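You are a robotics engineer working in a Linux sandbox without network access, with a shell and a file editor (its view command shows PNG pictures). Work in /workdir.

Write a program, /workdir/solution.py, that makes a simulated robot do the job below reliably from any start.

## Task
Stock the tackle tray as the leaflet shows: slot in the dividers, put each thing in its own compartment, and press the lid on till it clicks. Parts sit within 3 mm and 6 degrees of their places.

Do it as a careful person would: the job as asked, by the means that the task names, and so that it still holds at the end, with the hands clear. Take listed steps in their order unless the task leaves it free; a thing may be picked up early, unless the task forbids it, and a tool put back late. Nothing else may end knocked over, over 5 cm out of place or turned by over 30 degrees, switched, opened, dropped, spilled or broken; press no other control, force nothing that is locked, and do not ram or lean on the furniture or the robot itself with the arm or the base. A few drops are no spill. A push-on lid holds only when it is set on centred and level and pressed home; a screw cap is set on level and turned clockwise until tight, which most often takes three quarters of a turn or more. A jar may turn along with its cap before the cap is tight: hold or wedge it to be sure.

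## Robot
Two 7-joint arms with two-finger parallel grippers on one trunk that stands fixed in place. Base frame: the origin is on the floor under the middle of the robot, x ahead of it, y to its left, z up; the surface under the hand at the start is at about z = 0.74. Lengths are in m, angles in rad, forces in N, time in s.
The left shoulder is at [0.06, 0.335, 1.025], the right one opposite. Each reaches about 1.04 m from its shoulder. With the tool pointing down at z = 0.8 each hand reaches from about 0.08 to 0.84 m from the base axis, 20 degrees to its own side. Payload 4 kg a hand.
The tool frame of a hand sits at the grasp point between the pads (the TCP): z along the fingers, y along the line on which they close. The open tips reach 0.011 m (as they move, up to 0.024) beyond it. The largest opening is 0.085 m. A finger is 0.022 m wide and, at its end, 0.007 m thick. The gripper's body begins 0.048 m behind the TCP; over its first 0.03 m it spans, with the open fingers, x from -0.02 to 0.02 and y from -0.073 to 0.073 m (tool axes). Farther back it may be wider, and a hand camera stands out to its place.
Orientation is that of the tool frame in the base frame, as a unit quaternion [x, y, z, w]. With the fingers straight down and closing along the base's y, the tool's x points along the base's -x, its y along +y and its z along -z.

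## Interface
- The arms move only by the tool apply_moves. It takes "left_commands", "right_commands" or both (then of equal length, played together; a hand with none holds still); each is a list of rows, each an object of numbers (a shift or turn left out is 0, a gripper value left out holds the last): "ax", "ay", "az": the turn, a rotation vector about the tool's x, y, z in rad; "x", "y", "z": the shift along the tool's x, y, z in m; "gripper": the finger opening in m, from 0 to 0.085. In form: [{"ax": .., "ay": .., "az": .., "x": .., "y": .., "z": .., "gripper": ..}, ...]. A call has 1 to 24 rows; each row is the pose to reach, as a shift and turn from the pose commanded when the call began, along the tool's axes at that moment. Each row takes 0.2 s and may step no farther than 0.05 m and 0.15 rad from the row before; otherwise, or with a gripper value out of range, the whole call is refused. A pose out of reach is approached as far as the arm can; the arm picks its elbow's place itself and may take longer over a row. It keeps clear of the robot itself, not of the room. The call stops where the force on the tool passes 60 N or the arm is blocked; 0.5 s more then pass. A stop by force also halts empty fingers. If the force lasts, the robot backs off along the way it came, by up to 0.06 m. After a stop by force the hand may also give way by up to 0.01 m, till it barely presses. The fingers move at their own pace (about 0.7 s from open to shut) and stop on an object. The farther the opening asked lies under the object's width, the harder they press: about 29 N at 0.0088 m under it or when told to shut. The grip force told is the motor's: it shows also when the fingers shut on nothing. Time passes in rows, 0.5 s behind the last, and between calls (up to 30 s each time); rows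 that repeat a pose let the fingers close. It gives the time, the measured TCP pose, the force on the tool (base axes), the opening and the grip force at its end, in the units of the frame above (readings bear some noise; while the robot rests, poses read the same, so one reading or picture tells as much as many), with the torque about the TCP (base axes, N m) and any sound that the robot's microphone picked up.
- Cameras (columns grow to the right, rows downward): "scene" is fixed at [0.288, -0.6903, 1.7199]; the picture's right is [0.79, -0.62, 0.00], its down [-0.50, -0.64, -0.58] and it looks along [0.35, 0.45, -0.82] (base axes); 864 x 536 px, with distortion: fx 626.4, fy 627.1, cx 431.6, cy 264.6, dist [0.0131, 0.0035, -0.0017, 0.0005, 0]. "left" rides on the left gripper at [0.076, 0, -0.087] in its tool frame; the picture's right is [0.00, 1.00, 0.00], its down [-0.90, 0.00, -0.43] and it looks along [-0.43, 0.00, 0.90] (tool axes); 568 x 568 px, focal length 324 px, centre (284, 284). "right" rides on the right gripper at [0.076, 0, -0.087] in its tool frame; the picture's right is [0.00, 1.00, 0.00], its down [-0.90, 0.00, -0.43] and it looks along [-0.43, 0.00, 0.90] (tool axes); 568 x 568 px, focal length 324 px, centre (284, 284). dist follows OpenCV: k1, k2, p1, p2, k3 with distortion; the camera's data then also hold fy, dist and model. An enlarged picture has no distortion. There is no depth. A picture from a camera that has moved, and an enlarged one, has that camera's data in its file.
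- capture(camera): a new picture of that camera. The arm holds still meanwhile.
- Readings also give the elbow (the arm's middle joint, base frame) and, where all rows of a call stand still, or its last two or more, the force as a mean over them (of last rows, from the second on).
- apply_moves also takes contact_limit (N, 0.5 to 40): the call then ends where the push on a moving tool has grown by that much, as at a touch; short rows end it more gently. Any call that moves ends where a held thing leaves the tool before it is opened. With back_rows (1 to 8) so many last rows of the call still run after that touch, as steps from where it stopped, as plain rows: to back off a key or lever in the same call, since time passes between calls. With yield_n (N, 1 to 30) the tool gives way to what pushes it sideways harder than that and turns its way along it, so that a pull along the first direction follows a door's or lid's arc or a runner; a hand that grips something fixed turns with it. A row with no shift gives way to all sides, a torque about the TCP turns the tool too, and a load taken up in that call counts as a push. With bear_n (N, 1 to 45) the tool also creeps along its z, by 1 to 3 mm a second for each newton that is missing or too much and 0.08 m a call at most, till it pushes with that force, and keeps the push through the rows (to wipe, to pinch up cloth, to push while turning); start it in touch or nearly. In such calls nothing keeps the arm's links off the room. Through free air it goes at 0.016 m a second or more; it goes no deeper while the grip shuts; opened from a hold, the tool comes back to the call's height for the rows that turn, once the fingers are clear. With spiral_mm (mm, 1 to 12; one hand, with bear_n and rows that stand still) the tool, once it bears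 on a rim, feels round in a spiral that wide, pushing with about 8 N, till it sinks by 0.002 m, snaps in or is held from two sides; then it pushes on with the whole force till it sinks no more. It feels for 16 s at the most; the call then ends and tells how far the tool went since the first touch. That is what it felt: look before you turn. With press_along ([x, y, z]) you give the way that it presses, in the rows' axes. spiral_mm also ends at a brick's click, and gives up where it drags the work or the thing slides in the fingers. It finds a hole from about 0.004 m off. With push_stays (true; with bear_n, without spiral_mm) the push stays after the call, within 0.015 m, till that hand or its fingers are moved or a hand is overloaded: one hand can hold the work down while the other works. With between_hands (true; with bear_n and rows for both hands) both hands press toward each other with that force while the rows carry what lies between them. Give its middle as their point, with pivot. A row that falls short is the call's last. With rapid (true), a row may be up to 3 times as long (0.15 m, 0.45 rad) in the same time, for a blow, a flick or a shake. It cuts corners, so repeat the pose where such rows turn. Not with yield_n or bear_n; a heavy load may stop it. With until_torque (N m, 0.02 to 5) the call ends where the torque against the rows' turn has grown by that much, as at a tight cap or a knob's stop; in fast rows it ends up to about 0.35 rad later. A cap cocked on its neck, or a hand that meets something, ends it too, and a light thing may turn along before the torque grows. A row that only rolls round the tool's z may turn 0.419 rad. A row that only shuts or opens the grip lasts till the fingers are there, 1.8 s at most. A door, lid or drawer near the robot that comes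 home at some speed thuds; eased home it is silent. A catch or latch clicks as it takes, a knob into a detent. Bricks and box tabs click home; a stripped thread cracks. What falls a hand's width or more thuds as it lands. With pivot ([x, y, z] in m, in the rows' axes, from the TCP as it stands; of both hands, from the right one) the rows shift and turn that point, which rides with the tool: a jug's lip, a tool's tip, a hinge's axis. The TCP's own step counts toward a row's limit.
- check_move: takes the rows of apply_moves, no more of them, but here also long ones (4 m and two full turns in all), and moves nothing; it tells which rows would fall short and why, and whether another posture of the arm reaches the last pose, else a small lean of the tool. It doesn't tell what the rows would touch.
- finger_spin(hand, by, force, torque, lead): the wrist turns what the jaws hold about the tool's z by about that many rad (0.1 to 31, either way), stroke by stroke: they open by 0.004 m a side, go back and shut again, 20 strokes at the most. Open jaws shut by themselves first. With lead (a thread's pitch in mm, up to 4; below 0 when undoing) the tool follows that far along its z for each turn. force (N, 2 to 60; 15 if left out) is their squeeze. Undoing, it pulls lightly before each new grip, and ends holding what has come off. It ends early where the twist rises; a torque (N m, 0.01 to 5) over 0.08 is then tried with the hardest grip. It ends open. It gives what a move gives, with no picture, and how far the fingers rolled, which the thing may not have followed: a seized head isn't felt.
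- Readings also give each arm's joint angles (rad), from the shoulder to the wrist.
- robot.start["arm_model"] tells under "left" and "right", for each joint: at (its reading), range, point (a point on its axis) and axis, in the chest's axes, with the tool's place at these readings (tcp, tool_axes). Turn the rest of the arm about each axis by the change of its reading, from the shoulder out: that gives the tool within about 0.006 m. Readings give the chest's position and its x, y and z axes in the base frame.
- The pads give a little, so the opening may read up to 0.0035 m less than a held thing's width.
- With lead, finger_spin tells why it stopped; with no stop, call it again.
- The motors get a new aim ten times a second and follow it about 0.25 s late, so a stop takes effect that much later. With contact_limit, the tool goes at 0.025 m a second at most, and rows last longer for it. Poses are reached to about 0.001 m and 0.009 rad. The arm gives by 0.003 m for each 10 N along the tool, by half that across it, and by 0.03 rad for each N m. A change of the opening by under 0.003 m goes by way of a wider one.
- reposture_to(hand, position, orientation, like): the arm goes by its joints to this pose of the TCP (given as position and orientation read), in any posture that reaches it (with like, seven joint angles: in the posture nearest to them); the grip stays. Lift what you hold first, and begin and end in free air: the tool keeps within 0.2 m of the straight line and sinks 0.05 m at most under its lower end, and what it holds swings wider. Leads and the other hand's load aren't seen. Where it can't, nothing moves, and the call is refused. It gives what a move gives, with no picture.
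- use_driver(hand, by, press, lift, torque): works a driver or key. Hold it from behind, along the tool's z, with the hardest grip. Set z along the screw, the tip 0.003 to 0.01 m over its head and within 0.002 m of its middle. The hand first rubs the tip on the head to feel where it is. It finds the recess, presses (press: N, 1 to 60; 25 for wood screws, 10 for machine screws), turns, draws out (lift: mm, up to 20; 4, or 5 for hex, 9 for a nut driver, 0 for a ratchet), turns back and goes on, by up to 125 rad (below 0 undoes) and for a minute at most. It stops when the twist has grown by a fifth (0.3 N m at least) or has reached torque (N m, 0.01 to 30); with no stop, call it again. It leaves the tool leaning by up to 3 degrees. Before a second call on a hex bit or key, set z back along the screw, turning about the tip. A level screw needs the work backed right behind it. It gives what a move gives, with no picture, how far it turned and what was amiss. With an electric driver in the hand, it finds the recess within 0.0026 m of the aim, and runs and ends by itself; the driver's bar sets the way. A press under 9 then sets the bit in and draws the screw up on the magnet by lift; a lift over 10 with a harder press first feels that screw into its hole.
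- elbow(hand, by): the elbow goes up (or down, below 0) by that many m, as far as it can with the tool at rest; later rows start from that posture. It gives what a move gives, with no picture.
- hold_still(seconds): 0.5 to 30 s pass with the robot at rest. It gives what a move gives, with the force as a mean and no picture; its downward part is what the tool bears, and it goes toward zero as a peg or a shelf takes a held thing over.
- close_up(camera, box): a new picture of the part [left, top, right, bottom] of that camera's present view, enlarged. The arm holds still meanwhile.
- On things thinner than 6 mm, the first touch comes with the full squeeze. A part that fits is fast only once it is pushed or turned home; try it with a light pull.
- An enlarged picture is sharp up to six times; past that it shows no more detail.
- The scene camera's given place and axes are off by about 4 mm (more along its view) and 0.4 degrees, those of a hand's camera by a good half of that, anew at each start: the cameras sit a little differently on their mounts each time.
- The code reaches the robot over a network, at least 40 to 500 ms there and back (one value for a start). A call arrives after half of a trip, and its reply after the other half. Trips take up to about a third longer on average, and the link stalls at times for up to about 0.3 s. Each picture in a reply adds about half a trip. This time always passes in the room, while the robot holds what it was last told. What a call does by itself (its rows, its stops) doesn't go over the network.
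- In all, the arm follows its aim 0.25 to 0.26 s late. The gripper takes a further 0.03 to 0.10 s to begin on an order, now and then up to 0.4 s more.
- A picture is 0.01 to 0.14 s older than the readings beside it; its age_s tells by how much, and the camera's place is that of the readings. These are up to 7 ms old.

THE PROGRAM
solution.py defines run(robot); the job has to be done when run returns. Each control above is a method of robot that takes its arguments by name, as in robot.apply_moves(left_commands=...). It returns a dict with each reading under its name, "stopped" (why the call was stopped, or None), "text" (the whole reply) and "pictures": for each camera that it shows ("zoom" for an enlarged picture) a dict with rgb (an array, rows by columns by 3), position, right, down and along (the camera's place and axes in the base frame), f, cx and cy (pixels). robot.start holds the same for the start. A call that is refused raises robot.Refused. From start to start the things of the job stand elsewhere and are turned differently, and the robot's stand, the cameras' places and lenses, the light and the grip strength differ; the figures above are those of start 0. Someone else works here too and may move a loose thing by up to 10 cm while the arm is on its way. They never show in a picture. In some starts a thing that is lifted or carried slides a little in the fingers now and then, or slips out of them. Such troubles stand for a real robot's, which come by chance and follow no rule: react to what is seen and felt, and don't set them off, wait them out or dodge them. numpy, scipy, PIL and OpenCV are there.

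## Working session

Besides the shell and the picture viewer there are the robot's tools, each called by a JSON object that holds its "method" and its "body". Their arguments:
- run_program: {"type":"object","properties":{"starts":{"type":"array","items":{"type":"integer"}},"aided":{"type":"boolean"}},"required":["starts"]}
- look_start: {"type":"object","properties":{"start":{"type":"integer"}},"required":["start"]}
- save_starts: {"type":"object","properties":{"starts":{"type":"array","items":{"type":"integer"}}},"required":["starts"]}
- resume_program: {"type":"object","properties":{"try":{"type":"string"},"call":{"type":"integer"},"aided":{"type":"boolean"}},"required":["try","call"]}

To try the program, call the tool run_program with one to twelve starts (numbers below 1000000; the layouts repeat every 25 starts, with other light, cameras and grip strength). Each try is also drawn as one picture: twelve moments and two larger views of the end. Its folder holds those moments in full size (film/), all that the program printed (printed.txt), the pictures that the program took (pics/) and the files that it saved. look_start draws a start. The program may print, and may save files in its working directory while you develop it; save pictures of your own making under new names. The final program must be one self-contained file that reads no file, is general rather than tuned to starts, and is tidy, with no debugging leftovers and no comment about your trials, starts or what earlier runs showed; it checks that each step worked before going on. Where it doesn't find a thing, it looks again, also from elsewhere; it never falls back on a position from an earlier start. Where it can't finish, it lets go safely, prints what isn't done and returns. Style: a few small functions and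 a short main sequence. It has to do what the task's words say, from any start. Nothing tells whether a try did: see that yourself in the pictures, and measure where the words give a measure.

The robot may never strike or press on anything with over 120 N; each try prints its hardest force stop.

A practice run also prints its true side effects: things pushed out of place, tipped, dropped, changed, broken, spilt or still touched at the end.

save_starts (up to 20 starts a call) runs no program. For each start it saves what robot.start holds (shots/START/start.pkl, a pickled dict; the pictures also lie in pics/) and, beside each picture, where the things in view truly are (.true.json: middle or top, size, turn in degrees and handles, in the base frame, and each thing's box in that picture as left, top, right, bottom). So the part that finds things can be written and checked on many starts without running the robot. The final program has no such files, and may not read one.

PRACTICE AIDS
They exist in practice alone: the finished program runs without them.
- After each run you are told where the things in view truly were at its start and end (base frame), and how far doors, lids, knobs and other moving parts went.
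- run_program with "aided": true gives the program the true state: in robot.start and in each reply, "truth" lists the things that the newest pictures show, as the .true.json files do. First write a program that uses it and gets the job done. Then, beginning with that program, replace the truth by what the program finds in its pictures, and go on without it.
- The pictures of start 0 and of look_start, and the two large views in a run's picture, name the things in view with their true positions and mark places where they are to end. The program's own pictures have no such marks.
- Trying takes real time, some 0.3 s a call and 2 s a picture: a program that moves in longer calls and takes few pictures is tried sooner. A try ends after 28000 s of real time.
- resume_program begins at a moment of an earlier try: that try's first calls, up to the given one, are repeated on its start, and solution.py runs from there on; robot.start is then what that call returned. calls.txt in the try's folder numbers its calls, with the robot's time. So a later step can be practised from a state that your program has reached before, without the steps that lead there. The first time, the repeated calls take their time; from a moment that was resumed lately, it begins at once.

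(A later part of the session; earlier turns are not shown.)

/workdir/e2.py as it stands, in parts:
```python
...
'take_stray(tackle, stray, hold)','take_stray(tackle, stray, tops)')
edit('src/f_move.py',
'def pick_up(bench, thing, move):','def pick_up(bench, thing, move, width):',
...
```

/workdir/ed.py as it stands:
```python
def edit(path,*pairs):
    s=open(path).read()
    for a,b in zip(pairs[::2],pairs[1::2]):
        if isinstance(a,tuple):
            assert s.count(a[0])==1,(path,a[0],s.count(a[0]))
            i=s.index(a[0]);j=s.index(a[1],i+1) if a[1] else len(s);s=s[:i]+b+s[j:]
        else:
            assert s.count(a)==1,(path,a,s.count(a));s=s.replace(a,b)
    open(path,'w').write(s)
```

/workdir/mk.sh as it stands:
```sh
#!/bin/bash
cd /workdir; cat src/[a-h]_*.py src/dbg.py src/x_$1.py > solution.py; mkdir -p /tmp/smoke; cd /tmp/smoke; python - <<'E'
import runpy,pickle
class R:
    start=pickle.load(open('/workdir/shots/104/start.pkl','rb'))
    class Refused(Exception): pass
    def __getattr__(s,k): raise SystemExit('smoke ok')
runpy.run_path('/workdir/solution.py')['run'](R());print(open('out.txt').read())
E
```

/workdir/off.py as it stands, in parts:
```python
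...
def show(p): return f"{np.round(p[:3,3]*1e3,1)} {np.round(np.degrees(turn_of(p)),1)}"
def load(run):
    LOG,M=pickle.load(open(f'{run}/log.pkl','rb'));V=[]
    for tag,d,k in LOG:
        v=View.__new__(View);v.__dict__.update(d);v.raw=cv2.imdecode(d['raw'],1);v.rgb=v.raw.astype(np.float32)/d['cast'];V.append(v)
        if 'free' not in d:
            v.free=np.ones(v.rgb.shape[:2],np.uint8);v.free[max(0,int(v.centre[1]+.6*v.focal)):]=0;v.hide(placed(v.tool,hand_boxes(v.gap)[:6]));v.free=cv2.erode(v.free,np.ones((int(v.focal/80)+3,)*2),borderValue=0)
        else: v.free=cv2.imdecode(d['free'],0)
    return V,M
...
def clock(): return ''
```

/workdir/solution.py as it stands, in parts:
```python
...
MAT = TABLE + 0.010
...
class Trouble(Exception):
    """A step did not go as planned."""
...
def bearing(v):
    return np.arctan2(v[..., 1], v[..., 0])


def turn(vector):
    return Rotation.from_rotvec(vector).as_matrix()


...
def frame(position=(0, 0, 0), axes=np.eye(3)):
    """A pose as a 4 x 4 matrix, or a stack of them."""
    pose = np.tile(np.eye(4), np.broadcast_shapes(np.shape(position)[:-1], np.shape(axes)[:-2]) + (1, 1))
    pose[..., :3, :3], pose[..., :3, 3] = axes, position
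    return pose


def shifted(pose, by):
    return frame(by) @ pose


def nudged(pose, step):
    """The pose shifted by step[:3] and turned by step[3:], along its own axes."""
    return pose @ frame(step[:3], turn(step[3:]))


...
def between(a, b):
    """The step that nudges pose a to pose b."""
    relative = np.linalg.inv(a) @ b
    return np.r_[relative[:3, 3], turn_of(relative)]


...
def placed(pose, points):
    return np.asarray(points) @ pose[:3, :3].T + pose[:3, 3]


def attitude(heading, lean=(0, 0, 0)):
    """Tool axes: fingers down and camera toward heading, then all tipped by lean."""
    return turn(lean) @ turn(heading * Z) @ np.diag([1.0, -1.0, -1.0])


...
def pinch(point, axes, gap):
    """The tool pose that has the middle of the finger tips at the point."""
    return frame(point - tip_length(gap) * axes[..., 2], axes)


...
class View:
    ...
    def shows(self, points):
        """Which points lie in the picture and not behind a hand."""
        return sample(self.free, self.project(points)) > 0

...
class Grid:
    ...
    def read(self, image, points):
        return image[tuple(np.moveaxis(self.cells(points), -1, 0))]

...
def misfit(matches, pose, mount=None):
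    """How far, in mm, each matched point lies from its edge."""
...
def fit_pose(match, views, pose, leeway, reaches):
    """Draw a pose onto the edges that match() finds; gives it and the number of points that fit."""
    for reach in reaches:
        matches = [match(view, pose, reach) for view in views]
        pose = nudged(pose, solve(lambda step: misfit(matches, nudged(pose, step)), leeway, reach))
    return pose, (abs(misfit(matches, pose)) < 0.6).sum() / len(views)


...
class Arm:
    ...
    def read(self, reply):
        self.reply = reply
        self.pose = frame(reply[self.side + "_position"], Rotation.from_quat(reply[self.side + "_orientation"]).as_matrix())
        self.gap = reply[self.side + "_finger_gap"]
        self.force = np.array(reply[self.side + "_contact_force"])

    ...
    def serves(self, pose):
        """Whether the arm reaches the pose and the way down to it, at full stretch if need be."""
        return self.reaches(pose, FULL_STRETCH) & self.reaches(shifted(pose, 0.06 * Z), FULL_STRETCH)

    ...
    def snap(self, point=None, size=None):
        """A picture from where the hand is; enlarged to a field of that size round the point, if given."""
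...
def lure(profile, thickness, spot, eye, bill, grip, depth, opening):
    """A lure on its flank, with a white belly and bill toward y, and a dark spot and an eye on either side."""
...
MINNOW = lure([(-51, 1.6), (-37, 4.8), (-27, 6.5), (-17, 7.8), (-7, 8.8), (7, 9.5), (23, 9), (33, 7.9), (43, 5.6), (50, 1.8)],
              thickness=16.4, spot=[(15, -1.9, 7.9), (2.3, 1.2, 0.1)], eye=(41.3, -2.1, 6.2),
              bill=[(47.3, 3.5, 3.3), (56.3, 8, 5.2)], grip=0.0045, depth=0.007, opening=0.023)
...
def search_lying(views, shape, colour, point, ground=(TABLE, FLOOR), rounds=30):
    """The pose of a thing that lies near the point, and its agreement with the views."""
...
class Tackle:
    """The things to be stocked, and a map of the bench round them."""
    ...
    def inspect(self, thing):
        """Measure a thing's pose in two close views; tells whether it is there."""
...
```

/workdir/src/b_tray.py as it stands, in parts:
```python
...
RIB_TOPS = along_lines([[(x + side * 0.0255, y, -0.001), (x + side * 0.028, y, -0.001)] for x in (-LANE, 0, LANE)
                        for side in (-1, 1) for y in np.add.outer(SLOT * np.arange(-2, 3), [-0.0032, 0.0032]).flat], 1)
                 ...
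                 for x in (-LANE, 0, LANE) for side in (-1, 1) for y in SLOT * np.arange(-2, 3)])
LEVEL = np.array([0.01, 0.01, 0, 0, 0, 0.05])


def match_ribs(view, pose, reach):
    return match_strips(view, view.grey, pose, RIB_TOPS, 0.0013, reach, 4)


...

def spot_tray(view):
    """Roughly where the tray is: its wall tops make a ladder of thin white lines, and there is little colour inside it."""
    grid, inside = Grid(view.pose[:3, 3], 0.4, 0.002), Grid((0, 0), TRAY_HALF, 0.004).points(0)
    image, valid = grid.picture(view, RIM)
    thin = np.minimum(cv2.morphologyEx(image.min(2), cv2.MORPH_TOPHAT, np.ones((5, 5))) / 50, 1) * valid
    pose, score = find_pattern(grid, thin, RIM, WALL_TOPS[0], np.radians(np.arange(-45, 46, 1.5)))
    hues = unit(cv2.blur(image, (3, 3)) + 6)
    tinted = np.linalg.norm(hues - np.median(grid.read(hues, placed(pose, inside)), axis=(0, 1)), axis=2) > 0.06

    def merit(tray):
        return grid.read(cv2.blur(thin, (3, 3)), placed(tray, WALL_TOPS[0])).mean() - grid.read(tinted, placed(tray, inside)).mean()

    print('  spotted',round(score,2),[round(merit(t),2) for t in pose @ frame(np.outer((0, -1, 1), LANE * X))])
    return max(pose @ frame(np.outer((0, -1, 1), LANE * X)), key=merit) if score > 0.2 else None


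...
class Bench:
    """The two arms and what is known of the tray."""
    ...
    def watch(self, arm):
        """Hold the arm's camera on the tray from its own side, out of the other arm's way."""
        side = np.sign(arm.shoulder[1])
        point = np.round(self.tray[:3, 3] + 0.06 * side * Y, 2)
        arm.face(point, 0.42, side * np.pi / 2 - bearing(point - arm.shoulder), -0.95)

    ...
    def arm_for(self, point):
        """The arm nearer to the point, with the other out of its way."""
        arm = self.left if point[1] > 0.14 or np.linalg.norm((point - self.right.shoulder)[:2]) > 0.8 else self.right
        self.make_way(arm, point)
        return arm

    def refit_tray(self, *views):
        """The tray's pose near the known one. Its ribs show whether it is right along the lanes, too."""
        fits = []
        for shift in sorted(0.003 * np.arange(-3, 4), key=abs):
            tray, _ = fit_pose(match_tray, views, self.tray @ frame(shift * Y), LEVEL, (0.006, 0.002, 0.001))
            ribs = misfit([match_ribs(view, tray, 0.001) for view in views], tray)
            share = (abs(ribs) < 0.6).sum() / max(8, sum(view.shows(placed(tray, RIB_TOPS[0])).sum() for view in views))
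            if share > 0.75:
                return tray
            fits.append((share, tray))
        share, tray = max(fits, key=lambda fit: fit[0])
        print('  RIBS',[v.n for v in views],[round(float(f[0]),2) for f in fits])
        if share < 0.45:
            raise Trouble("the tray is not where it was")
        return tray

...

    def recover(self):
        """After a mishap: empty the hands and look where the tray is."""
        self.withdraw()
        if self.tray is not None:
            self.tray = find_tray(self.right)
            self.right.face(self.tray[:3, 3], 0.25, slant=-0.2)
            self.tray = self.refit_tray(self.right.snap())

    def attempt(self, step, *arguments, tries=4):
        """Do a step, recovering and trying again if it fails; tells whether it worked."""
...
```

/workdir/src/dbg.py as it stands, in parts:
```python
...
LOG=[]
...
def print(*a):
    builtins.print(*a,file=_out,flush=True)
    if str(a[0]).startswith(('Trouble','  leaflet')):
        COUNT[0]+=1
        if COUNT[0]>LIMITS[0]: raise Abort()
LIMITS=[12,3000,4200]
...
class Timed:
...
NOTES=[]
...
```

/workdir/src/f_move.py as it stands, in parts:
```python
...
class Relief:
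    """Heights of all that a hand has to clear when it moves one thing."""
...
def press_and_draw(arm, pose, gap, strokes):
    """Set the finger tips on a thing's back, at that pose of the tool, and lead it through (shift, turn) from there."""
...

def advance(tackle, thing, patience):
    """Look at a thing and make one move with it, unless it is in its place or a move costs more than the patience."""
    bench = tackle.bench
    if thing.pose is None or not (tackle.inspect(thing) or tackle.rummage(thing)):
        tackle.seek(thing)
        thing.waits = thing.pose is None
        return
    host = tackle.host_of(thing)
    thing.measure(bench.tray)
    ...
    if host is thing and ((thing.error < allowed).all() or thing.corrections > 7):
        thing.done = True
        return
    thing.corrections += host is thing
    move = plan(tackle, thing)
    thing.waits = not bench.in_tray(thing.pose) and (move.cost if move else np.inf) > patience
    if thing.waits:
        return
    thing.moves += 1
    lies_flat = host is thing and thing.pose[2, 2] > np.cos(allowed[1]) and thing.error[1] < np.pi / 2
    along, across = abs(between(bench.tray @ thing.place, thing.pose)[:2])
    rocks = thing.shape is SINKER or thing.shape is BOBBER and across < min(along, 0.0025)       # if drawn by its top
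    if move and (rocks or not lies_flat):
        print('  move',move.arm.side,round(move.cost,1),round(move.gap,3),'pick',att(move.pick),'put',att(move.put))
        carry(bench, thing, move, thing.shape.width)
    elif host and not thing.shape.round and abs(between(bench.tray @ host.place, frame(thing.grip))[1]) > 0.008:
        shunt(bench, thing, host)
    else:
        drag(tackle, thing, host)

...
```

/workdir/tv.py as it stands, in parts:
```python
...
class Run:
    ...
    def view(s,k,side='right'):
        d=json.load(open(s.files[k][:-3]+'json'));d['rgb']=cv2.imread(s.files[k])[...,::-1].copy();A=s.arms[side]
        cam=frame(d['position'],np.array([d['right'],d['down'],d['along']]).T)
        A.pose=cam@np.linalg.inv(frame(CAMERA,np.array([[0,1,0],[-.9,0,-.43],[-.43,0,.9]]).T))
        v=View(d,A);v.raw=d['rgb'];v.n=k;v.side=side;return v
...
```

```bash
cd /workdir && grep -n "refit_tray" src/[a-h]_*.py; grep -n "def refit_tray" -A26 src/b_tray.py; python - <<'E'
from ed import edit
edit('src/b_tray.py',
"LEVEL = np.array([0.01, 0.01, 0, 0, 0, 0.05])\n",
"""LEVEL = np.array([0.01, 0.01, 0, 0, 0, 0.05])
ASKEW = np.array([0.01, 0.01, 0.002, 0.004, 0.004, 0.05])       # seen from afar, it may seem raised and tipped a little
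""",
"def spot_tray(view):",
'''def fit_tray(view, known, leeway=LEVEL):
    """The tray's pose near the known one, if the view shows it. Its ribs tell whether it is right along the lanes, too."""
    fits = [(0.45, None)]
    for shift in sorted(0.003 * np.arange(-3, 4), key=abs):
        tray, _ = fit_pose(match_tray, [view], known @ frame(shift * Y), leeway, (0.006, 0.002, 0.001))
        ribs = misfit([match_ribs(view, tray, 0.001)], tray)
        share = (abs(ribs) < 0.6).sum() / max(8, view.shows(placed(tray, RIB_TOPS[0])).sum())
        if share > 0.75:
            return tray
        fits.append((share, tray))
    return max(fits, key=lambda fit: fit[0])[1]


def spot_tray(view):''',
("    def refit_tray(self, *views):","    def recover(self):"),
'''    def refit_tray(self, *views, leeway=LEVEL):
        """The mean of the tray's poses in those views that show it."""
        trays = [tray for view in views if (tray := fit_tray(view, self.tray, leeway)) is not None]
        if not trays:
            raise Trouble("the tray is not where it was")
        return nudged(self.tray, np.mean([between(self.tray, tray) for tray in trays], axis=0))

    def two_views(self, arm, point, size):
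        """Enlarged views of a point over the tray from both hands, made to agree on where the tray is."""
        self.watch(arm.other)
        tray = fit_tray(arm.snap(), self.tray)
        views = [arm.snap(point, size), arm.other.snap(point, max(size, 0.15))]
        self.tray = self.refit_tray(views[1]) if tray is None else tray
        views[1].pose = self.tray @ np.linalg.inv(self.refit_tray(views[1], leeway=ASKEW)) @ views[1].pose
        return views

''')
edit('src/f_move.py',
"def advance(tackle, thing, patience):",
'''def roll_over(tackle, lure):
    """Roll a minnow on to its proper side under the finger tips, if it needs that and has room; tells whether it did."""
    radius, angle = lure.shape.width / 2, np.clip(np.arctan2(lure.pose[2, 1], lure.pose[2, 2]), -2, 2)
    way, relief = radius * np.cross(Z, angle * lure.axis), Relief(tackle, lure)
    bed = placed(lure.pose, lure.shape.hull) + np.linspace(0, 1.5, 4)[:, None, None] * way
    if abs(angle) < 0.7 or (abs(relief.grid.read(relief.roomy, bed) - MAT) > 0.001).any():
        return False
    arm, gap = tackle.bench.arm_for(lure.grip), 0.012
    axes = np.array([attitude(bearing(side * way)) for side in (1, -1)])
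    poses = pinch(placed(lure.pose, 0.007 * X) + radius * Z - way / 2, axes, gap)
    poses = poses[arm.serves(poses) & arm.serves(shifted(poses, 2 * way))]
    if len(poses):
        press_and_draw(arm, poses[abs(arm.roll(poses)).argmin()], gap, [(2 * way, 0)])
    return len(poses) > 0


def advance(tackle, thing, patience):''',
"    thing.moves += 1\n    lies_flat",
"""    thing.moves += 1
    if thing.shape is MINNOW and thing.moves % 3 != 1 and roll_over(tackle, thing):      # every third move is a fresh grip
        return
    lies_flat""")
E
cat > src/x_roll.py <<'E'
LIMITS[:]=[6,3200,520]
def _run(robot):
    b=Bench(robot);b.attempt(b.calibrate);T=Tackle(b);b.attempt(T.chart);t=T.things[0]
    def roll(): return np.degrees(np.arctan2(t.pose[2,1],t.pose[2,2]))
    b.attempt(advance,T,t,np.inf,tries=2)
    def to(target):
        keep=t.pose;t.pose=t.pose@frame(axes=turn(-np.radians(target)*X));ok=roll_over(T,t);t.pose=keep
        if ok: T.inspect(t)
        print('ROLLED',ok,'target',target,'now',roll())
    T.inspect(t);print('ROLL',roll())
    for target in (0,-110,-175,0,0,57,0,-57,0,110,165,0,0): to(target)
    b.attempt(b.withdraw)
def run(robot):
  try: _run(Timed(robot))
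  except Abort: print('ABORT')
  except Exception:
    import traceback;print(traceback.format_exc())
  finally: print('END',clock());pickle.dump((LOG,NOTES),open('log.pkl','wb'))
E
./mk.sh roll; grep -n "^def search_lying" -A22 solution.py; python - <<'E'
from tv import *
R=Run('053_start307')
p,ag=search_lying([R.view(621),R.view(625)],MINNOW,'blue',np.array([.504,.128,.758]),(MAT,MAT))
class Rb: start=pickle.load(open('/workdir/shots/104/start.pkl','rb'))
b=Bench(Rb);b.tray=R.tray;b.make_way=lambda *a:None;T=Tackle(b);T.ground=np.full(T.grid.shape,MAT,np.float32);T.clutter=np.zeros(T.grid.shape,np.uint8);t=T.things[0];t.pose=p
off.press_and_draw=lambda arm,pose,gap,s:print(arm.side,show(pose),gap,s)
print(MINNOW.width,p.round(2),roll_over(T,t))
E
```

```text
src/b_tray.py:116:    def refit_tray(self, *views):
src/b_tray.py:135:        self.tray = self.refit_tray(arm.snap())
src/b_tray.py:137:        views[1].pose = self.tray @ np.linalg.inv(self.refit_tray(views[1])) @ views[1].pose
src/b_tray.py:146:            self.tray = self.refit_tray(self.right.snap())
src/c_div.py:230:    bench.tray = bench.refit_tray(view)
src/e_find.py:209:            self.bench.tray = self.bench.refit_tray(*views)
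src/e_find.py:219:            bench.tray = bench.refit_tray(*views)
116:    def refit_tray(self, *views):
117-        """The tray's pose near the known one. Its ribs show whether it is right along the lanes, too."""
118-        fits = []
119-        for shift in sorted(0.003 * np.arange(-3, 4), key=abs):
120-            tray, _ = fit_pose(match_tray, views, self.tray @ frame(shift * Y), LEVEL, (0.006, 0.002, 0.001))
121-            ribs = misfit([match_ribs(view, tray, 0.001) for view in views], tray)
122-            share = (abs(ribs) < 0.6).sum() / max(8, sum(view.shows(placed(tray, RIB_TOPS[0])).sum() for view in views))
123-            if share > 0.75:
124-                return tray
125-            fits.append((share, tray))
126-        share, tray = max(fits, key=lambda fit: fit[0])
127-        print('  RIBS',[v.n for v in views],[round(float(f[0]),2) for f in fits])
128-        if share < 0.45:
129-            raise Trouble("the tray is not where it was")
130-        return tray
131-
132-    def two_views(self, arm, point, size):
133-        """Enlarged views of a point over the tray from both hands, made to agree on where the tray is."""
134-        self.watch(arm.other)
135-        self.tray = self.refit_tray(arm.snap())
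136-        views = [arm.snap(point, size), arm.other.snap(point, max(size, 0.15))]
137-        views[1].pose = self.tray @ np.linalg.inv(self.refit_tray(views[1])) @ views[1].pose
138-        return views
139-
140-    def recover(self):
141-        """After a mishap: empty the hands and look where the tray is."""
142-        self.withdraw()
1188:def search_lying(views, shape, colour, point, ground=(TABLE, FLOOR), rounds=30):
1189-    """The pose of a thing that lies near the point, and its agreement with the views."""
1190-    poses = strewn(shape, CHANCE.normal(point, 0.005, (1200, 3)), ground)
1191-    steadiness = 0.05 if shape.steady and np.ptp(ground) < 0.002 else 0.01
1192-
1193-    def prior(poses):
1194-        height, tilt = foot(shape, poses), np.arccos(np.clip(poses[:, 2, 2], -1, 1))
1195-        afloat = abs(height - np.clip(height, ground[0] - 0.001, ground[1] + 0.001))
1196-        return np.minimum(30 * afloat, 0.25) + steadiness * np.minimum(tilt / 0.12, 1)
1197-
1198-    pose, agreement = search(views, shape, colour, poses, [0.005] * 3 + [0.6, 0.3, 0.3], prior, rounds)
1199-    if shape.round or len(views) < 2:
1200-        return pose, agreement
1201-    # A lure has much the same outline when it is rolled over or turned end for end.
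1202-    turns = Rotation.from_euler("ZX", list(itertools.product((0, np.pi), np.arange(24) * np.pi / 12))).as_matrix()
1203-    poses = np.r_[pose[None], jiggled(pose @ frame(axes=turns), [0.005, 0.001, 0.001, 0.2, 0.02, 0.02], 15)]
1204-    return search(views, shape, colour, poses, [0.002] * 3 + [0.3, 0.05, 0.05], prior, 15)
1205-
1206-
1207-def search_compartment(views, shape, colour, middle, half):
1208-    """The same for a thing that lies anywhere in a compartment, partly hidden by its walls."""
1209-    def shown(poses):
1210-        points = surface @ poses[:, :3, :3].transpose(0, 2, 1) + poses[:, None, :3, 3]
right [517.4 134.6 792.6] [180.    0.9   0. ] 0.012 [(array([-0.04, -0.  ,  0.  ]), 0)]
0.019 [[-0.01  0.37  0.93  0.51]
 [ 1.   -0.04  0.03  0.13]
 [ 0.05  0.93 -0.37  0.76]
 [ 0.    0.    0.    1.  ]] True
smoke ok
```

```bash
cd /workdir && ls && wc -l solution.py && cat mk.sh && cat src/x_roll.py && grep -n "def roll_over" -A45 src/f_move.py
```

```text
__pycache__
bak
cal22.npy
dr.py
dv.sh
e1.py
e2.py
ed.py
ends.py
final.py
fit0.py
fl.sh
geo0.py
hist.py
lg.sh
lib0.py
mk.sh
mont.py
off.py
pics
pv.py
runs
shots
sm.sh
solution.py
src
start0
t1.py
t10.py
t11.py
t12.py
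t13.py
t14.py
t15.py
t16.py
t17.py
t18.pkl
t18.py
t19.py
t2.py
t20.pkl
t20.py
t21.py
t22.py
t23.py
t24.py
t25.py
t26.py
t27.py
t28.py
t29.py
t3.py
t30.py
t31.py
t32.py
t33.pkl
t33.py
t34.py
t35.py
t36.py
t37.pkl
t37.py
t38.py
t39.py
t4.py
t40.py
t41.py
t41_048.pkl
t41_050.pkl
t42.py
t43.py
t44.py
t45.py
t46.py
t47.py
t48.py
t49.py
t5.py
t50.py
t51.pkl
t51.py
t52.py
t6.py
t7.py
t8.py
t9.py
th.sh
tidy.py
tr.py
tr48.txt
tr50.txt
tv.py
undef.py
view
vw.py
2062 solution.py
#!/bin/bash
cd /workdir; cat src/[a-h]_*.py src/dbg.py src/x_$1.py > solution.py; mkdir -p /tmp/smoke; cd /tmp/smoke; python - <<'E'
import runpy,pickle
class R:
    start=pickle.load(open('/workdir/shots/104/start.pkl','rb'))
    class Refused(Exception): pass
    def __getattr__(s,k): raise SystemExit('smoke ok')
runpy.run_path('/workdir/solution.py')['run'](R());print(open('out.txt').read())
E
LIMITS[:]=[6,3200,520]
def _run(robot):
    b=Bench(robot);b.attempt(b.calibrate);T=Tackle(b);b.attempt(T.chart);t=T.things[0]
    def roll(): return np.degrees(np.arctan2(t.pose[2,1],t.pose[2,2]))
    b.attempt(advance,T,t,np.inf,tries=2)
    def to(target):
        keep=t.pose;t.pose=t.pose@frame(axes=turn(-np.radians(target)*X));ok=roll_over(T,t);t.pose=keep
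        if ok: T.inspect(t)
        print('ROLLED',ok,'target',target,'now',roll())
    T.inspect(t);print('ROLL',roll())
    for target in (0,-110,-175,0,0,57,0,-57,0,110,165,0,0): to(target)
    b.attempt(b.withdraw)
def run(robot):
  try: _run(Timed(robot))
  except Abort: print('ABORT')
  except Exception:
    import traceback;print(traceback.format_exc())
  finally: print('END',clock());pickle.dump((LOG,NOTES),open('log.pkl','wb'))
340:def roll_over(tackle, lure):
341-    """Roll a minnow on to its proper side under the finger tips, if it needs that and has room; tells whether it did."""
342-    radius, angle = lure.shape.width / 2, np.clip(np.arctan2(lure.pose[2, 1], lure.pose[2, 2]), -2, 2)
343-    way, relief = radius * np.cross(Z, angle * lure.axis), Relief(tackle, lure)
344-    bed = placed(lure.pose, lure.shape.hull) + np.linspace(0, 1.5, 4)[:, None, None] * way
345-    if abs(angle) < 0.7 or (abs(relief.grid.read(relief.roomy, bed) - MAT) > 0.001).any():
346-        return False
347-    arm, gap = tackle.bench.arm_for(lure.grip), 0.012
348-    axes = np.array([attitude(bearing(side * way)) for side in (1, -1)])
349-    poses = pinch(placed(lure.pose, 0.007 * X) + radius * Z - way / 2, axes, gap)
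350-    poses = poses[arm.serves(poses) & arm.serves(shifted(poses, 2 * way))]
351-    if len(poses):
352-        press_and_draw(arm, poses[abs(arm.roll(poses)).argmin()], gap, [(2 * way, 0)])
353-    return len(poses) > 0
354-
355-
356-def advance(tackle, thing, patience):
357-    """Look at a thing and make one move with it, unless it is in its place or a move costs more than the patience."""
358-    bench = tackle.bench
359-    if thing.pose is None or not (tackle.inspect(thing) or tackle.rummage(thing)):
360-        tackle.seek(thing)
361-        thing.waits = thing.pose is None
362-        return
363-    host = tackle.host_of(thing)
364-    thing.measure(bench.tray)
365-    if host is thing: print('  error',round(thing.error[0]*1e3,1),round(np.degrees(thing.error[1]),1),between(bench.tray@thing.place,thing.pose)*[1e3,1e3,1e3,57.3,57.3,57.3])
366-    allowed = TOLERANCE * (0.65 if thing.corrections < 4 else 0.85, 0.85)
367-    if host is thing and ((thing.error < allowed).all() or thing.corrections > 7):
368-        thing.done = True
369-        return
370-    thing.corrections += host is thing
371-    move = plan(tackle, thing)
372-    thing.waits = not bench.in_tray(thing.pose) and (move.cost if move else np.inf) > patience
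373-    if thing.waits:
374-        return
375-    thing.moves += 1
376-    if thing.shape is MINNOW and thing.moves % 3 != 1 and roll_over(tackle, thing):      # every third move is a fresh grip
377-        return
378-    lies_flat = host is thing and thing.pose[2, 2] > np.cos(allowed[1]) and thing.error[1] < np.pi / 2
379-    along, across = abs(between(bench.tray @ thing.place, thing.pose)[:2])
380-    rocks = thing.shape is SINKER or thing.shape is BOBBER and across < min(along, 0.0025)       # if drawn by its top
381-    if move and (rocks or not lies_flat):
382-        print('  move',move.arm.side,round(move.cost,1),round(move.gap,3),'pick',att(move.pick),'put',att(move.put))
383-        carry(bench, thing, move, thing.shape.width)
384-    elif host and not thing.shape.round and abs(between(bench.tray @ host.place, frame(thing.grip))[1]) > 0.008:
385-        shunt(bench, thing, host)
```

{"method": "run_program", "body": {"starts": [307]}}

```text
start 307: the program ran to its end; ended at 182 s after 65 calls; force stops 0; side effects: none; picture: runs/054_start307/film.png
truly, at the start (base frame, m): divider middle [0.47, 0.046, 0.767], turned 0.0 degrees; divider middle [0.47, 0.01, 0.767], turned 0.0 degrees; divider middle [0.47, -0.026, 0.767], turned 0.0 degrees; divider middle [0.47, -0.062, 0.767], turned 0.0 degrees; divider middle [0.47, -0.098, 0.767], turned 0.0 degrees; divider middle [0.47, -0.134, 0.767], turned 0.0 degrees; divider middle [0.47, -0.17, 0.767], turned 0.0 degrees; divider middle [0.47, -0.206, 0.767], turned 0.0 degrees; blue minnow lure middle [0.481, 0.366, 0.748], turned 122.0 degrees; pink minnow lure middle [0.695, 0.167, 0.758], turned -136.0 degrees; red crankbait middle [0.664, 0.316, 0.759], turned 57.0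 degrees; yellow crankbait middle [0.425, 0.169, 0.759], turned -70.0 degrees; green crankbait middle [0.58, 0.102, 0.759], turned 2.0 degrees; round bobber middle [0.562, 0.222, 0.766], turned -47.0 degrees; round bobber middle [0.506, 0.085, 0.766], turned -24.0 degrees; bell sinker middle [0.458, 0.081, 0.762], turned -56.0 degrees
truly, at the end (base frame, m): divider middle [0.47, 0.046, 0.767], turned 0.0 degrees; divider middle [0.47, 0.01, 0.767], turned 0.0 degrees; divider middle [0.47, -0.026, 0.767], turned 0.0 degrees; divider middle [0.47, -0.062, 0.767], turned 0.0 degrees; divider middle [0.47, -0.098, 0.767], turned 0.0 degrees; divider middle [0.47, -0.134, 0.767], turned 0.0 degrees; divider middle [0.47, -0.17, 0.767], turned 0.0 degrees; divider middle [0.47, -0.206, 0.767], turned 0.0 degrees; blue minnow lure middle [0.545, 0.143, 0.758], turned -90.0 degrees; pink minnow lure middle [0.695, 0.167, 0.758], turned -136.0 degrees; red crankbait middle [0.664, 0.316, 0.759], turned 57.0 degrees; yellow crankbait middle [0.425, 0.169, 0.759], turned -70.0 degrees; green crankbait middle [0.58, 0.102, 0.759], turned 2.0 degrees; round bobber middle [0.562, 0.222, 0.766], turned -47.0 degrees; round bobber middle [0.506, 0.085, 0.766], turned -24.0 degrees; bell sinker middle [0.458, 0.081, 0.762], turned -56.0 degrees
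```

```bash
cd /workdir && cat runs/054_start307/out.txt | cut -c1-220 | tail -80; grep -n "def press_and_draw" -A32 src/f_move.py
```

```text
  spotted 0.67 [np.float64(0.68), np.float64(0.25), np.float64(0.25)]
  calibrated 676 0.07596131602595582 [640.1 -79.9 790. ] [0.   0.   0.16] wall 46 cpu 1 apply 10/35 captu 1/2 close 4/8
  calibrated 713 0.12883343188847168 [639.8 -79.5 790. ] [ 0.    0.   -0.02] wall 75 cpu 1 apply 16/56 captu 1/2 close 8/16
  leaflet 0.15400000000000003 0.20199999999999996 [9, 10, 11, 12, 13, 14]
  sighted second bobber 1.2 [560.8 221.8 764.7] [  4.26   2.25 129.12]
  sighted first bobber 1.19 [505.7  83.7 769.4] [  -1.28    0.79 -124.92]
  sighted swivel pot 1.11 [396.9 286.6 755.7] [-18.54 -16.19  84.12]
  sighted green crankbait 1.09 [580.  103.7 764. ] [   1.04    0.35 -177.31]
  sighted yellow crankbait 1.08 [421.9 165.8 753.1] [  3.78   6.87 111.2 ]
  sighted split shot pot 0.99 [394.   24.9 754.7] [  16.46  -25.57 -167.47]
  sighted red crankbait 0.94 [665.2 316.9 757.6] [  -1.6     3.97 -121.43]
  sighted pink minnow 0.9 [695.2 169.2 759.9] [-54.48 122.33 -86.54]
  sighted blue minnow 0.81 [480.2 364.4 754.9] [102.91 -59.74 -31.03]
  sighted second sinker 0.81 [456.6  84.9 752.2] [-11.02   3.47  85.58]
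  sighted first sinker 0.81 [499.1 169.8 752.6] [-11.32   5.64 -93.34]
  inspect left [15, 16] [478.4 367.1 748.7] [ 95.34 -53.02 -40.14] tilt 106 moved [-1.74  2.74 -6.14] [0.58 0.96 0.56 1.03]
  plan [('l', inf), ('l', inf), ('l', 28.2), ('r', inf), ('r', inf), ('r', 28.9)] spot [0.54 0.15 0.75] 1.9
  move left 28.2 0.033 pick [478. 362. 769.] [-58.  11.   0.] put [536. 145. 779.] [ 90. -14.  -0.]
  track [17] [ 0.19 -0.01 -0.15  0.06  0.25 -0.05] [0.47 0.98]
  took 16.1 [ 0.7  -0.79 -0.24 -1.63  1.82 -2.91] [ 0.1 -0.1  0.1]
  staged [-0.44  0.76  0.87] [ 0.3 -1.1  0.3] 16.1
  released 0.025099999999999997 0.025
  inspect left [18, 19] [545.3 140.5 760. ] [88.72 88.86 55.19] tilt 117 moved [ 4.7  -0.26  0.14] [0.68 0.91 0.82 0.96]
ROLL 116.91505775910767
ROLLED False target 0 now 116.91505775910767
ROLLED False target -110 now 116.91505775910767
ROLLED False target -175 now 116.91505775910767
ROLLED False target 0 now 116.91505775910767
ROLLED False target 0 now 116.91505775910767
ROLLED False target 57 now 116.91505775910767
ROLLED False target 0 now 116.91505775910767
ROLLED False target -57 now 116.91505775910767
ROLLED False target 0 now 116.91505775910767
ROLLED False target 110 now 116.91505775910767
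ROLLED False target 165 now 116.91505775910767
ROLLED False target 0 now 116.91505775910767
ROLLED False target 0 now 116.91505775910767
END wall 254 cpu 49 apply 45/170 captu 8/13 close 12/24
288:def press_and_draw(arm, pose, gap, strokes):
289-    """Set the finger tips on a thing's back, at that pose of the tool, and lead it through (shift, turn) from there."""
290-    arm.travel(shifted(pose, 0.025 * Z), gap=gap)
291-    arm.home_in(shifted(pose, 0.025 * Z))
292-    arm.feel(shifted(pose, -0.012 * Z), limit=2, pace=0.002)
293-    touch = arm.pose
294-    print('  drag',arm.side,gap,att(pose),len(strokes),strokes[-1][0]*1e3,round(np.degrees(strokes[-1][1]),1),(arm.pose-pose)[:3,3]*1e3,arm.force)
295-    if (touch - pose)[2, 3] < 0.006:
296-        for way, angle in strokes:
297-            arm.slide(shifted(spun(touch, angle), way))
298-    arm.move(arm.eased(shifted(arm.aim, 0.04 * Z)), pace=0.008, rest=0)
299-
300-
301-def way_to(thing, point, place):
302-    """How far a point of the thing has to go, and the thing to turn, for it to lie along the lane at that place."""
303-    cramped = thing.shape.round and np.linalg.norm((place - thing.pose)[:2, 3]) > 0.004
304-    angle = wrap(2 * (bearing(place[:, 0]) - bearing(thing.axis))) / 2 if thing.oblong and not cramped else 0
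305-    return (place[:3, 3] + turn(angle * Z) @ (point - thing.pose[:3, 3]) - point) * [1, 1, 0], angle
306-
307-
308-def drag(tackle, thing, host):
309-    """Draw a thing into the host's place, or with no host into the open, between the finger tips if there is room."""
310-    shape, arm, relief, ways = thing.shape, tackle.bench.arm_for(thing.grip), Relief(tackle, thing), []
311-    top = np.r_[thing.grip[:2], placed(thing.pose, shape.hull)[:, 2].max()]
312-    way, angle = way_to(thing, top, tackle.bench.tray @ host.place) if host else (relief.way_out(thing), 0)
313-    axis = thing.axis if thing.oblong else 0.15 * np.cross(Z, unit(way))
314-    axes = attitudes(bearing(axis if thing.oblong else tackle.bench.tray[:, 0]))
315-    breadth = 0.004 if shape is PLATE and abs(thing.pose[2, 2]) < 0.99 else np.ptp(shape.hull[:, 1])
316-    for gap, offset in itertools.product(breadth * np.array([0.7, 0.5, 0.37, 0]), (0, 0.003, 0.006)):
317-        ahead = axes[:, :, 0] * [1, 1, 0] * (axes[:, :, 0] @ unit(way))[:, None] if gap else unit(way)
318-        poses = pinch(top + offset * ahead - low_corner(axes), axes, gap)
319-        poses = poses[arm.serves(poses) & arm.serves(spun(poses, angle)) & (abs(poses[:, 2, 1]) < 0.25)]
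320-        poses = poses[abs(poses[:, 2, 0]) < (0.05 if gap and offset else 1)]
```

View /workdir/runs/054_start307/film.png

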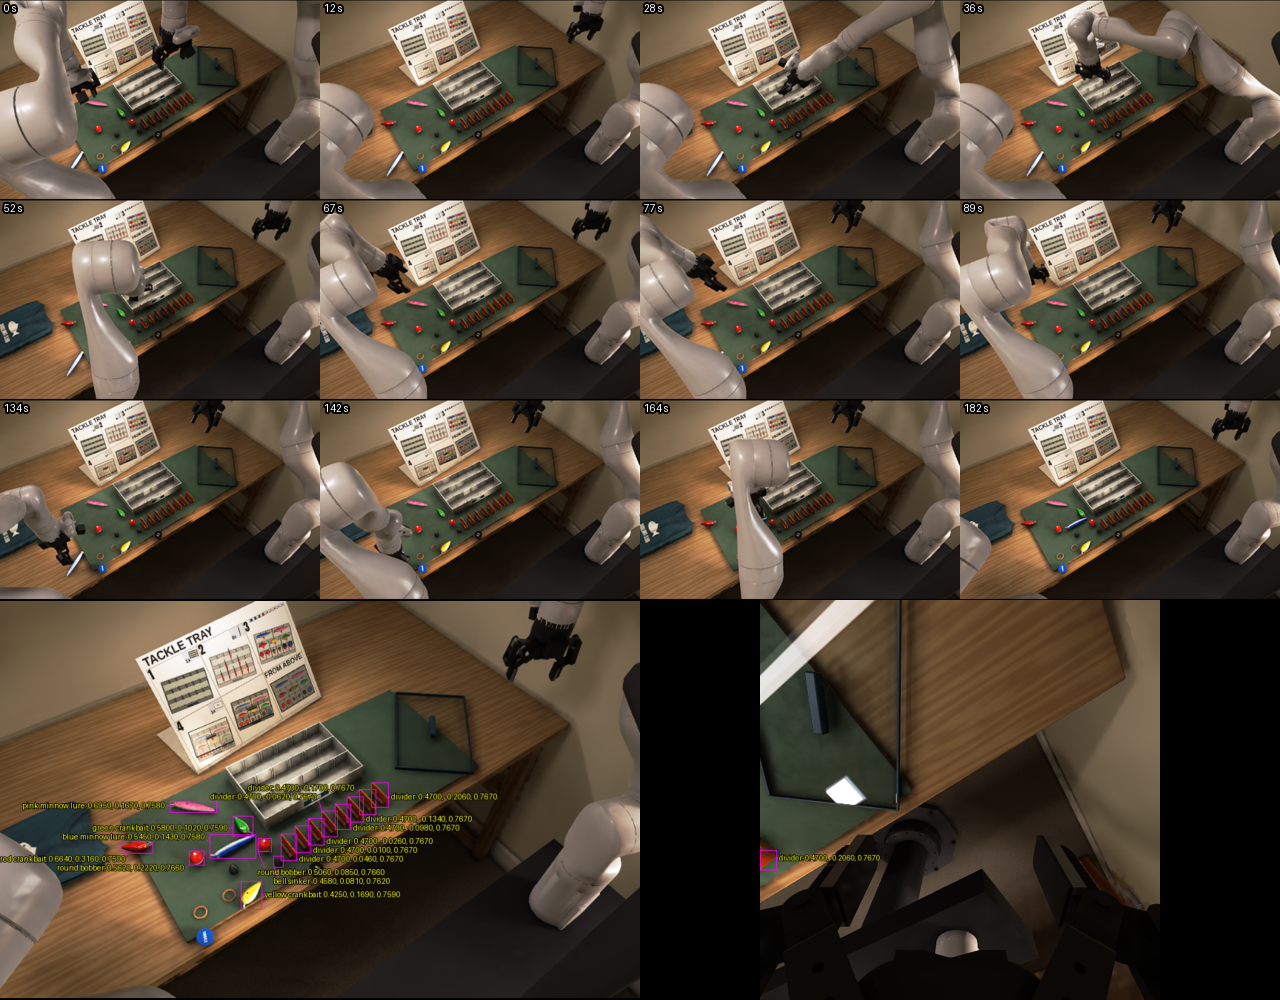

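```bash
cd /workdir && cat t52.py; grep -n "class Relief" -A60 src/*.py | cut -d- -f2- | cut -c1-200 | head -90; grep -n "def stock" -A30 src/*.py | cut -c1-200
```

```text
from tv import *
exec(open('t51.py').read().split('LEES=')[0])
LEES=[LEVEL,[.01,.01,.003,0,0,.05],[.01,.01,.002,.004,.004,.05],[.01,.01,.01,.03,.03,.05]]
for run in ('053_start314','050_start293'):
  R=Run(run);off.print=lambda *a:None;K=R.keys;B=Bench.__new__(Bench)
  for i,k in enumerate(K):
    n,xy,z,f=R.info(k)
    if i and 'right' in n and z>1125 and abs(xy[0]-650)<15 and abs(xy[1]+200)<15:
        print(run,[R.info(j) for j in K[i-3:i+2]])
        B.tray=spot_tray(R.view(k));s,t=refit(B.tray,[R.view(K[i+1])],LEVEL);print('  after',s,show(t))
        for vs in ([K[i-2]],[K[i-1]],K[i-2:i]):
            print('  ',vs,[(round(float(s),2),(between(t,p)*[1e3,1e3,1e3,57.3,57.3,57.3]).round(1).tolist()) for s,p in (refit(t,[R.view(j) for j in vs],l) for l in LEES)])
src/f_move.py:7:class Relief:
8-    """Heights of all that a hand has to clear when it moves one thing."""
9-
10-    def __init__(self, tackle, thing):
11-        tray, self.grid = tackle.bench.tray, tackle.grid
12-        ground = self.grid.fill(tackle.ground.copy(), placed(tray, TRAY_RIM), RIM)
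13-        for other in {thing, *tackle.things}:
14-            if other is thing or other.houses(tray, thing.pose):
15-                self.grid.fill(ground, placed(tray, other.compartment), FLOOR)
16-        for ribs in placed(tray, RIBS):
17-            self.grid.fill(ground, ribs, RIM)
18-        self.solid = np.maximum(ground, tackle.heights(set(tackle.things) - {thing}))
19-        self.roomy = morph(np.maximum(self.solid, tackle.clutter * np.float32(MAT + 0.012)), cv2.MORPH_DILATE, 11)
20-
21-    def overlap(self, poses, gap):
22-        """How far the hand would have to rise to clear what is solid, and to have room to spare."""
23-        boxes = np.array(hand_boxes(gap))
24-        parts = [(boxes[:, None] + boxes[:, :, None]) / 2, np.linspace(boxes[2:4, ::2], boxes[2:4, 1::2], 7),
25-                 np.linspace(boxes[:2, 1::4], boxes[:2, 3::4], 5), np.linspace(boxes[2:4, 1::4], boxes[2:4, 3::4], 9)]
26-        points = np.unique(np.concatenate([part.reshape(-1, 3) for part in parts]).round(4), axis=0)
27-        points = points @ poses[:, :3, :3].transpose(0, 2, 1) + poses[:, None, :3, 3]
28-        return [np.maximum((self.grid.read(heights, points) - points[..., 2]).max(1) + 0.0012, 0) for heights in (self.solid, self.roomy)]
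29-
30-    def sweep(self, poses, gap, width):
31-        """The same for fingers that shut from the gap to that width."""
32-        return np.max([self.overlap(poses, step) for step in np.linspace(gap, width, 2 + int((gap - width) / 0.015))], axis=0)
33-
34-    def distances(self):
35-        """From either shoulder to each cell."""
36-        return np.array([np.linalg.norm((self.grid.points(0) - shoulder)[..., :2], axis=2) for shoulder in SHOULDER.values()])
37-
38-    def way_out(self, thing):
39-        """The short, unobstructed way along the ground that gives a thing the most room, within reach."""
40-        corners = placed(thing.pose, thing.shape.hull)
41-        free = self.roomy < corners[:, 2].min() + 0.006
42-        room = self.grid.cell * (np.minimum(ndimage.distance_transform_edt(free), 30) - 5 * ndimage.distance_transform_edt(~free))
43-        merit = room - 2 * np.maximum(self.distances().min(0) - 0.8, 0)
44-        return max(np.pad(0.025 * COMPASS, ((0, 0), (0, 1))),
45-                   key=lambda way: sum(self.grid.read(merit, corners + part * way).sum() for part in (0.3, 0.6, 1)))
46-
47-    def free_spot(self):
48-        """A point of the mat with room round it, in reach of both arms."""
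49-        points = self.grid.points(MAT)
50-        room = ndimage.distance_transform_edt(abs(self.roomy - MAT) < 0.001) * self.grid.cell
51-        stretch = self.distances().max(0)
52-        merit = np.minimum(room, 0.07) - 0.02 * stretch - 2 * np.maximum(stretch - 0.68, 0)
53-        return points[np.unravel_index(merit.argmax(), merit.shape)]
54-
55-
56-@dataclass
57-class Move:
58-    cost: float
59-    arm: Arm
60-    gap: float
61-    pick: np.ndarray
62-    put: np.ndarray
63-
64-
65-def attitudes(heading):
66-    """Tool axes for headings all round, with every lean across and along the fingers."""
67-    angles = itertools.product(heading + np.arange(24) * np.pi / 12, np.linspace(-0.45, 0.45, 19), np.linspace(-1, 1, 21))
src/f_move.py:400:def stock(tackle):
src/f_move.py-401-    """Bring the things into their places, the easy ones first. After any mishap, look them all over again."""
src/f_move.py-402-    bench = tackle.bench
src/f_move.py-403-    if not bench.attempt(tackle.chart):
src/f_move.py-404-        return
src/f_move.py-405-    for _ in range(3):
src/f_move.py-406-        mishaps = bench.mishaps
src/f_move.py-407-        for thing in tackle.things:
src/f_move.py-408-            thing.done = False
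src/f_move.py-409-        for patience, thing in itertools.product((12, 27, np.inf), reversed(tackle.things)):
src/f_move.py-410-            stow(tackle, thing, patience)
src/f_move.py-411-        if bench.mishaps == mishaps:
src/f_move.py-412-            return
src/f_move.py-413-
src/f_move.py-414-
```

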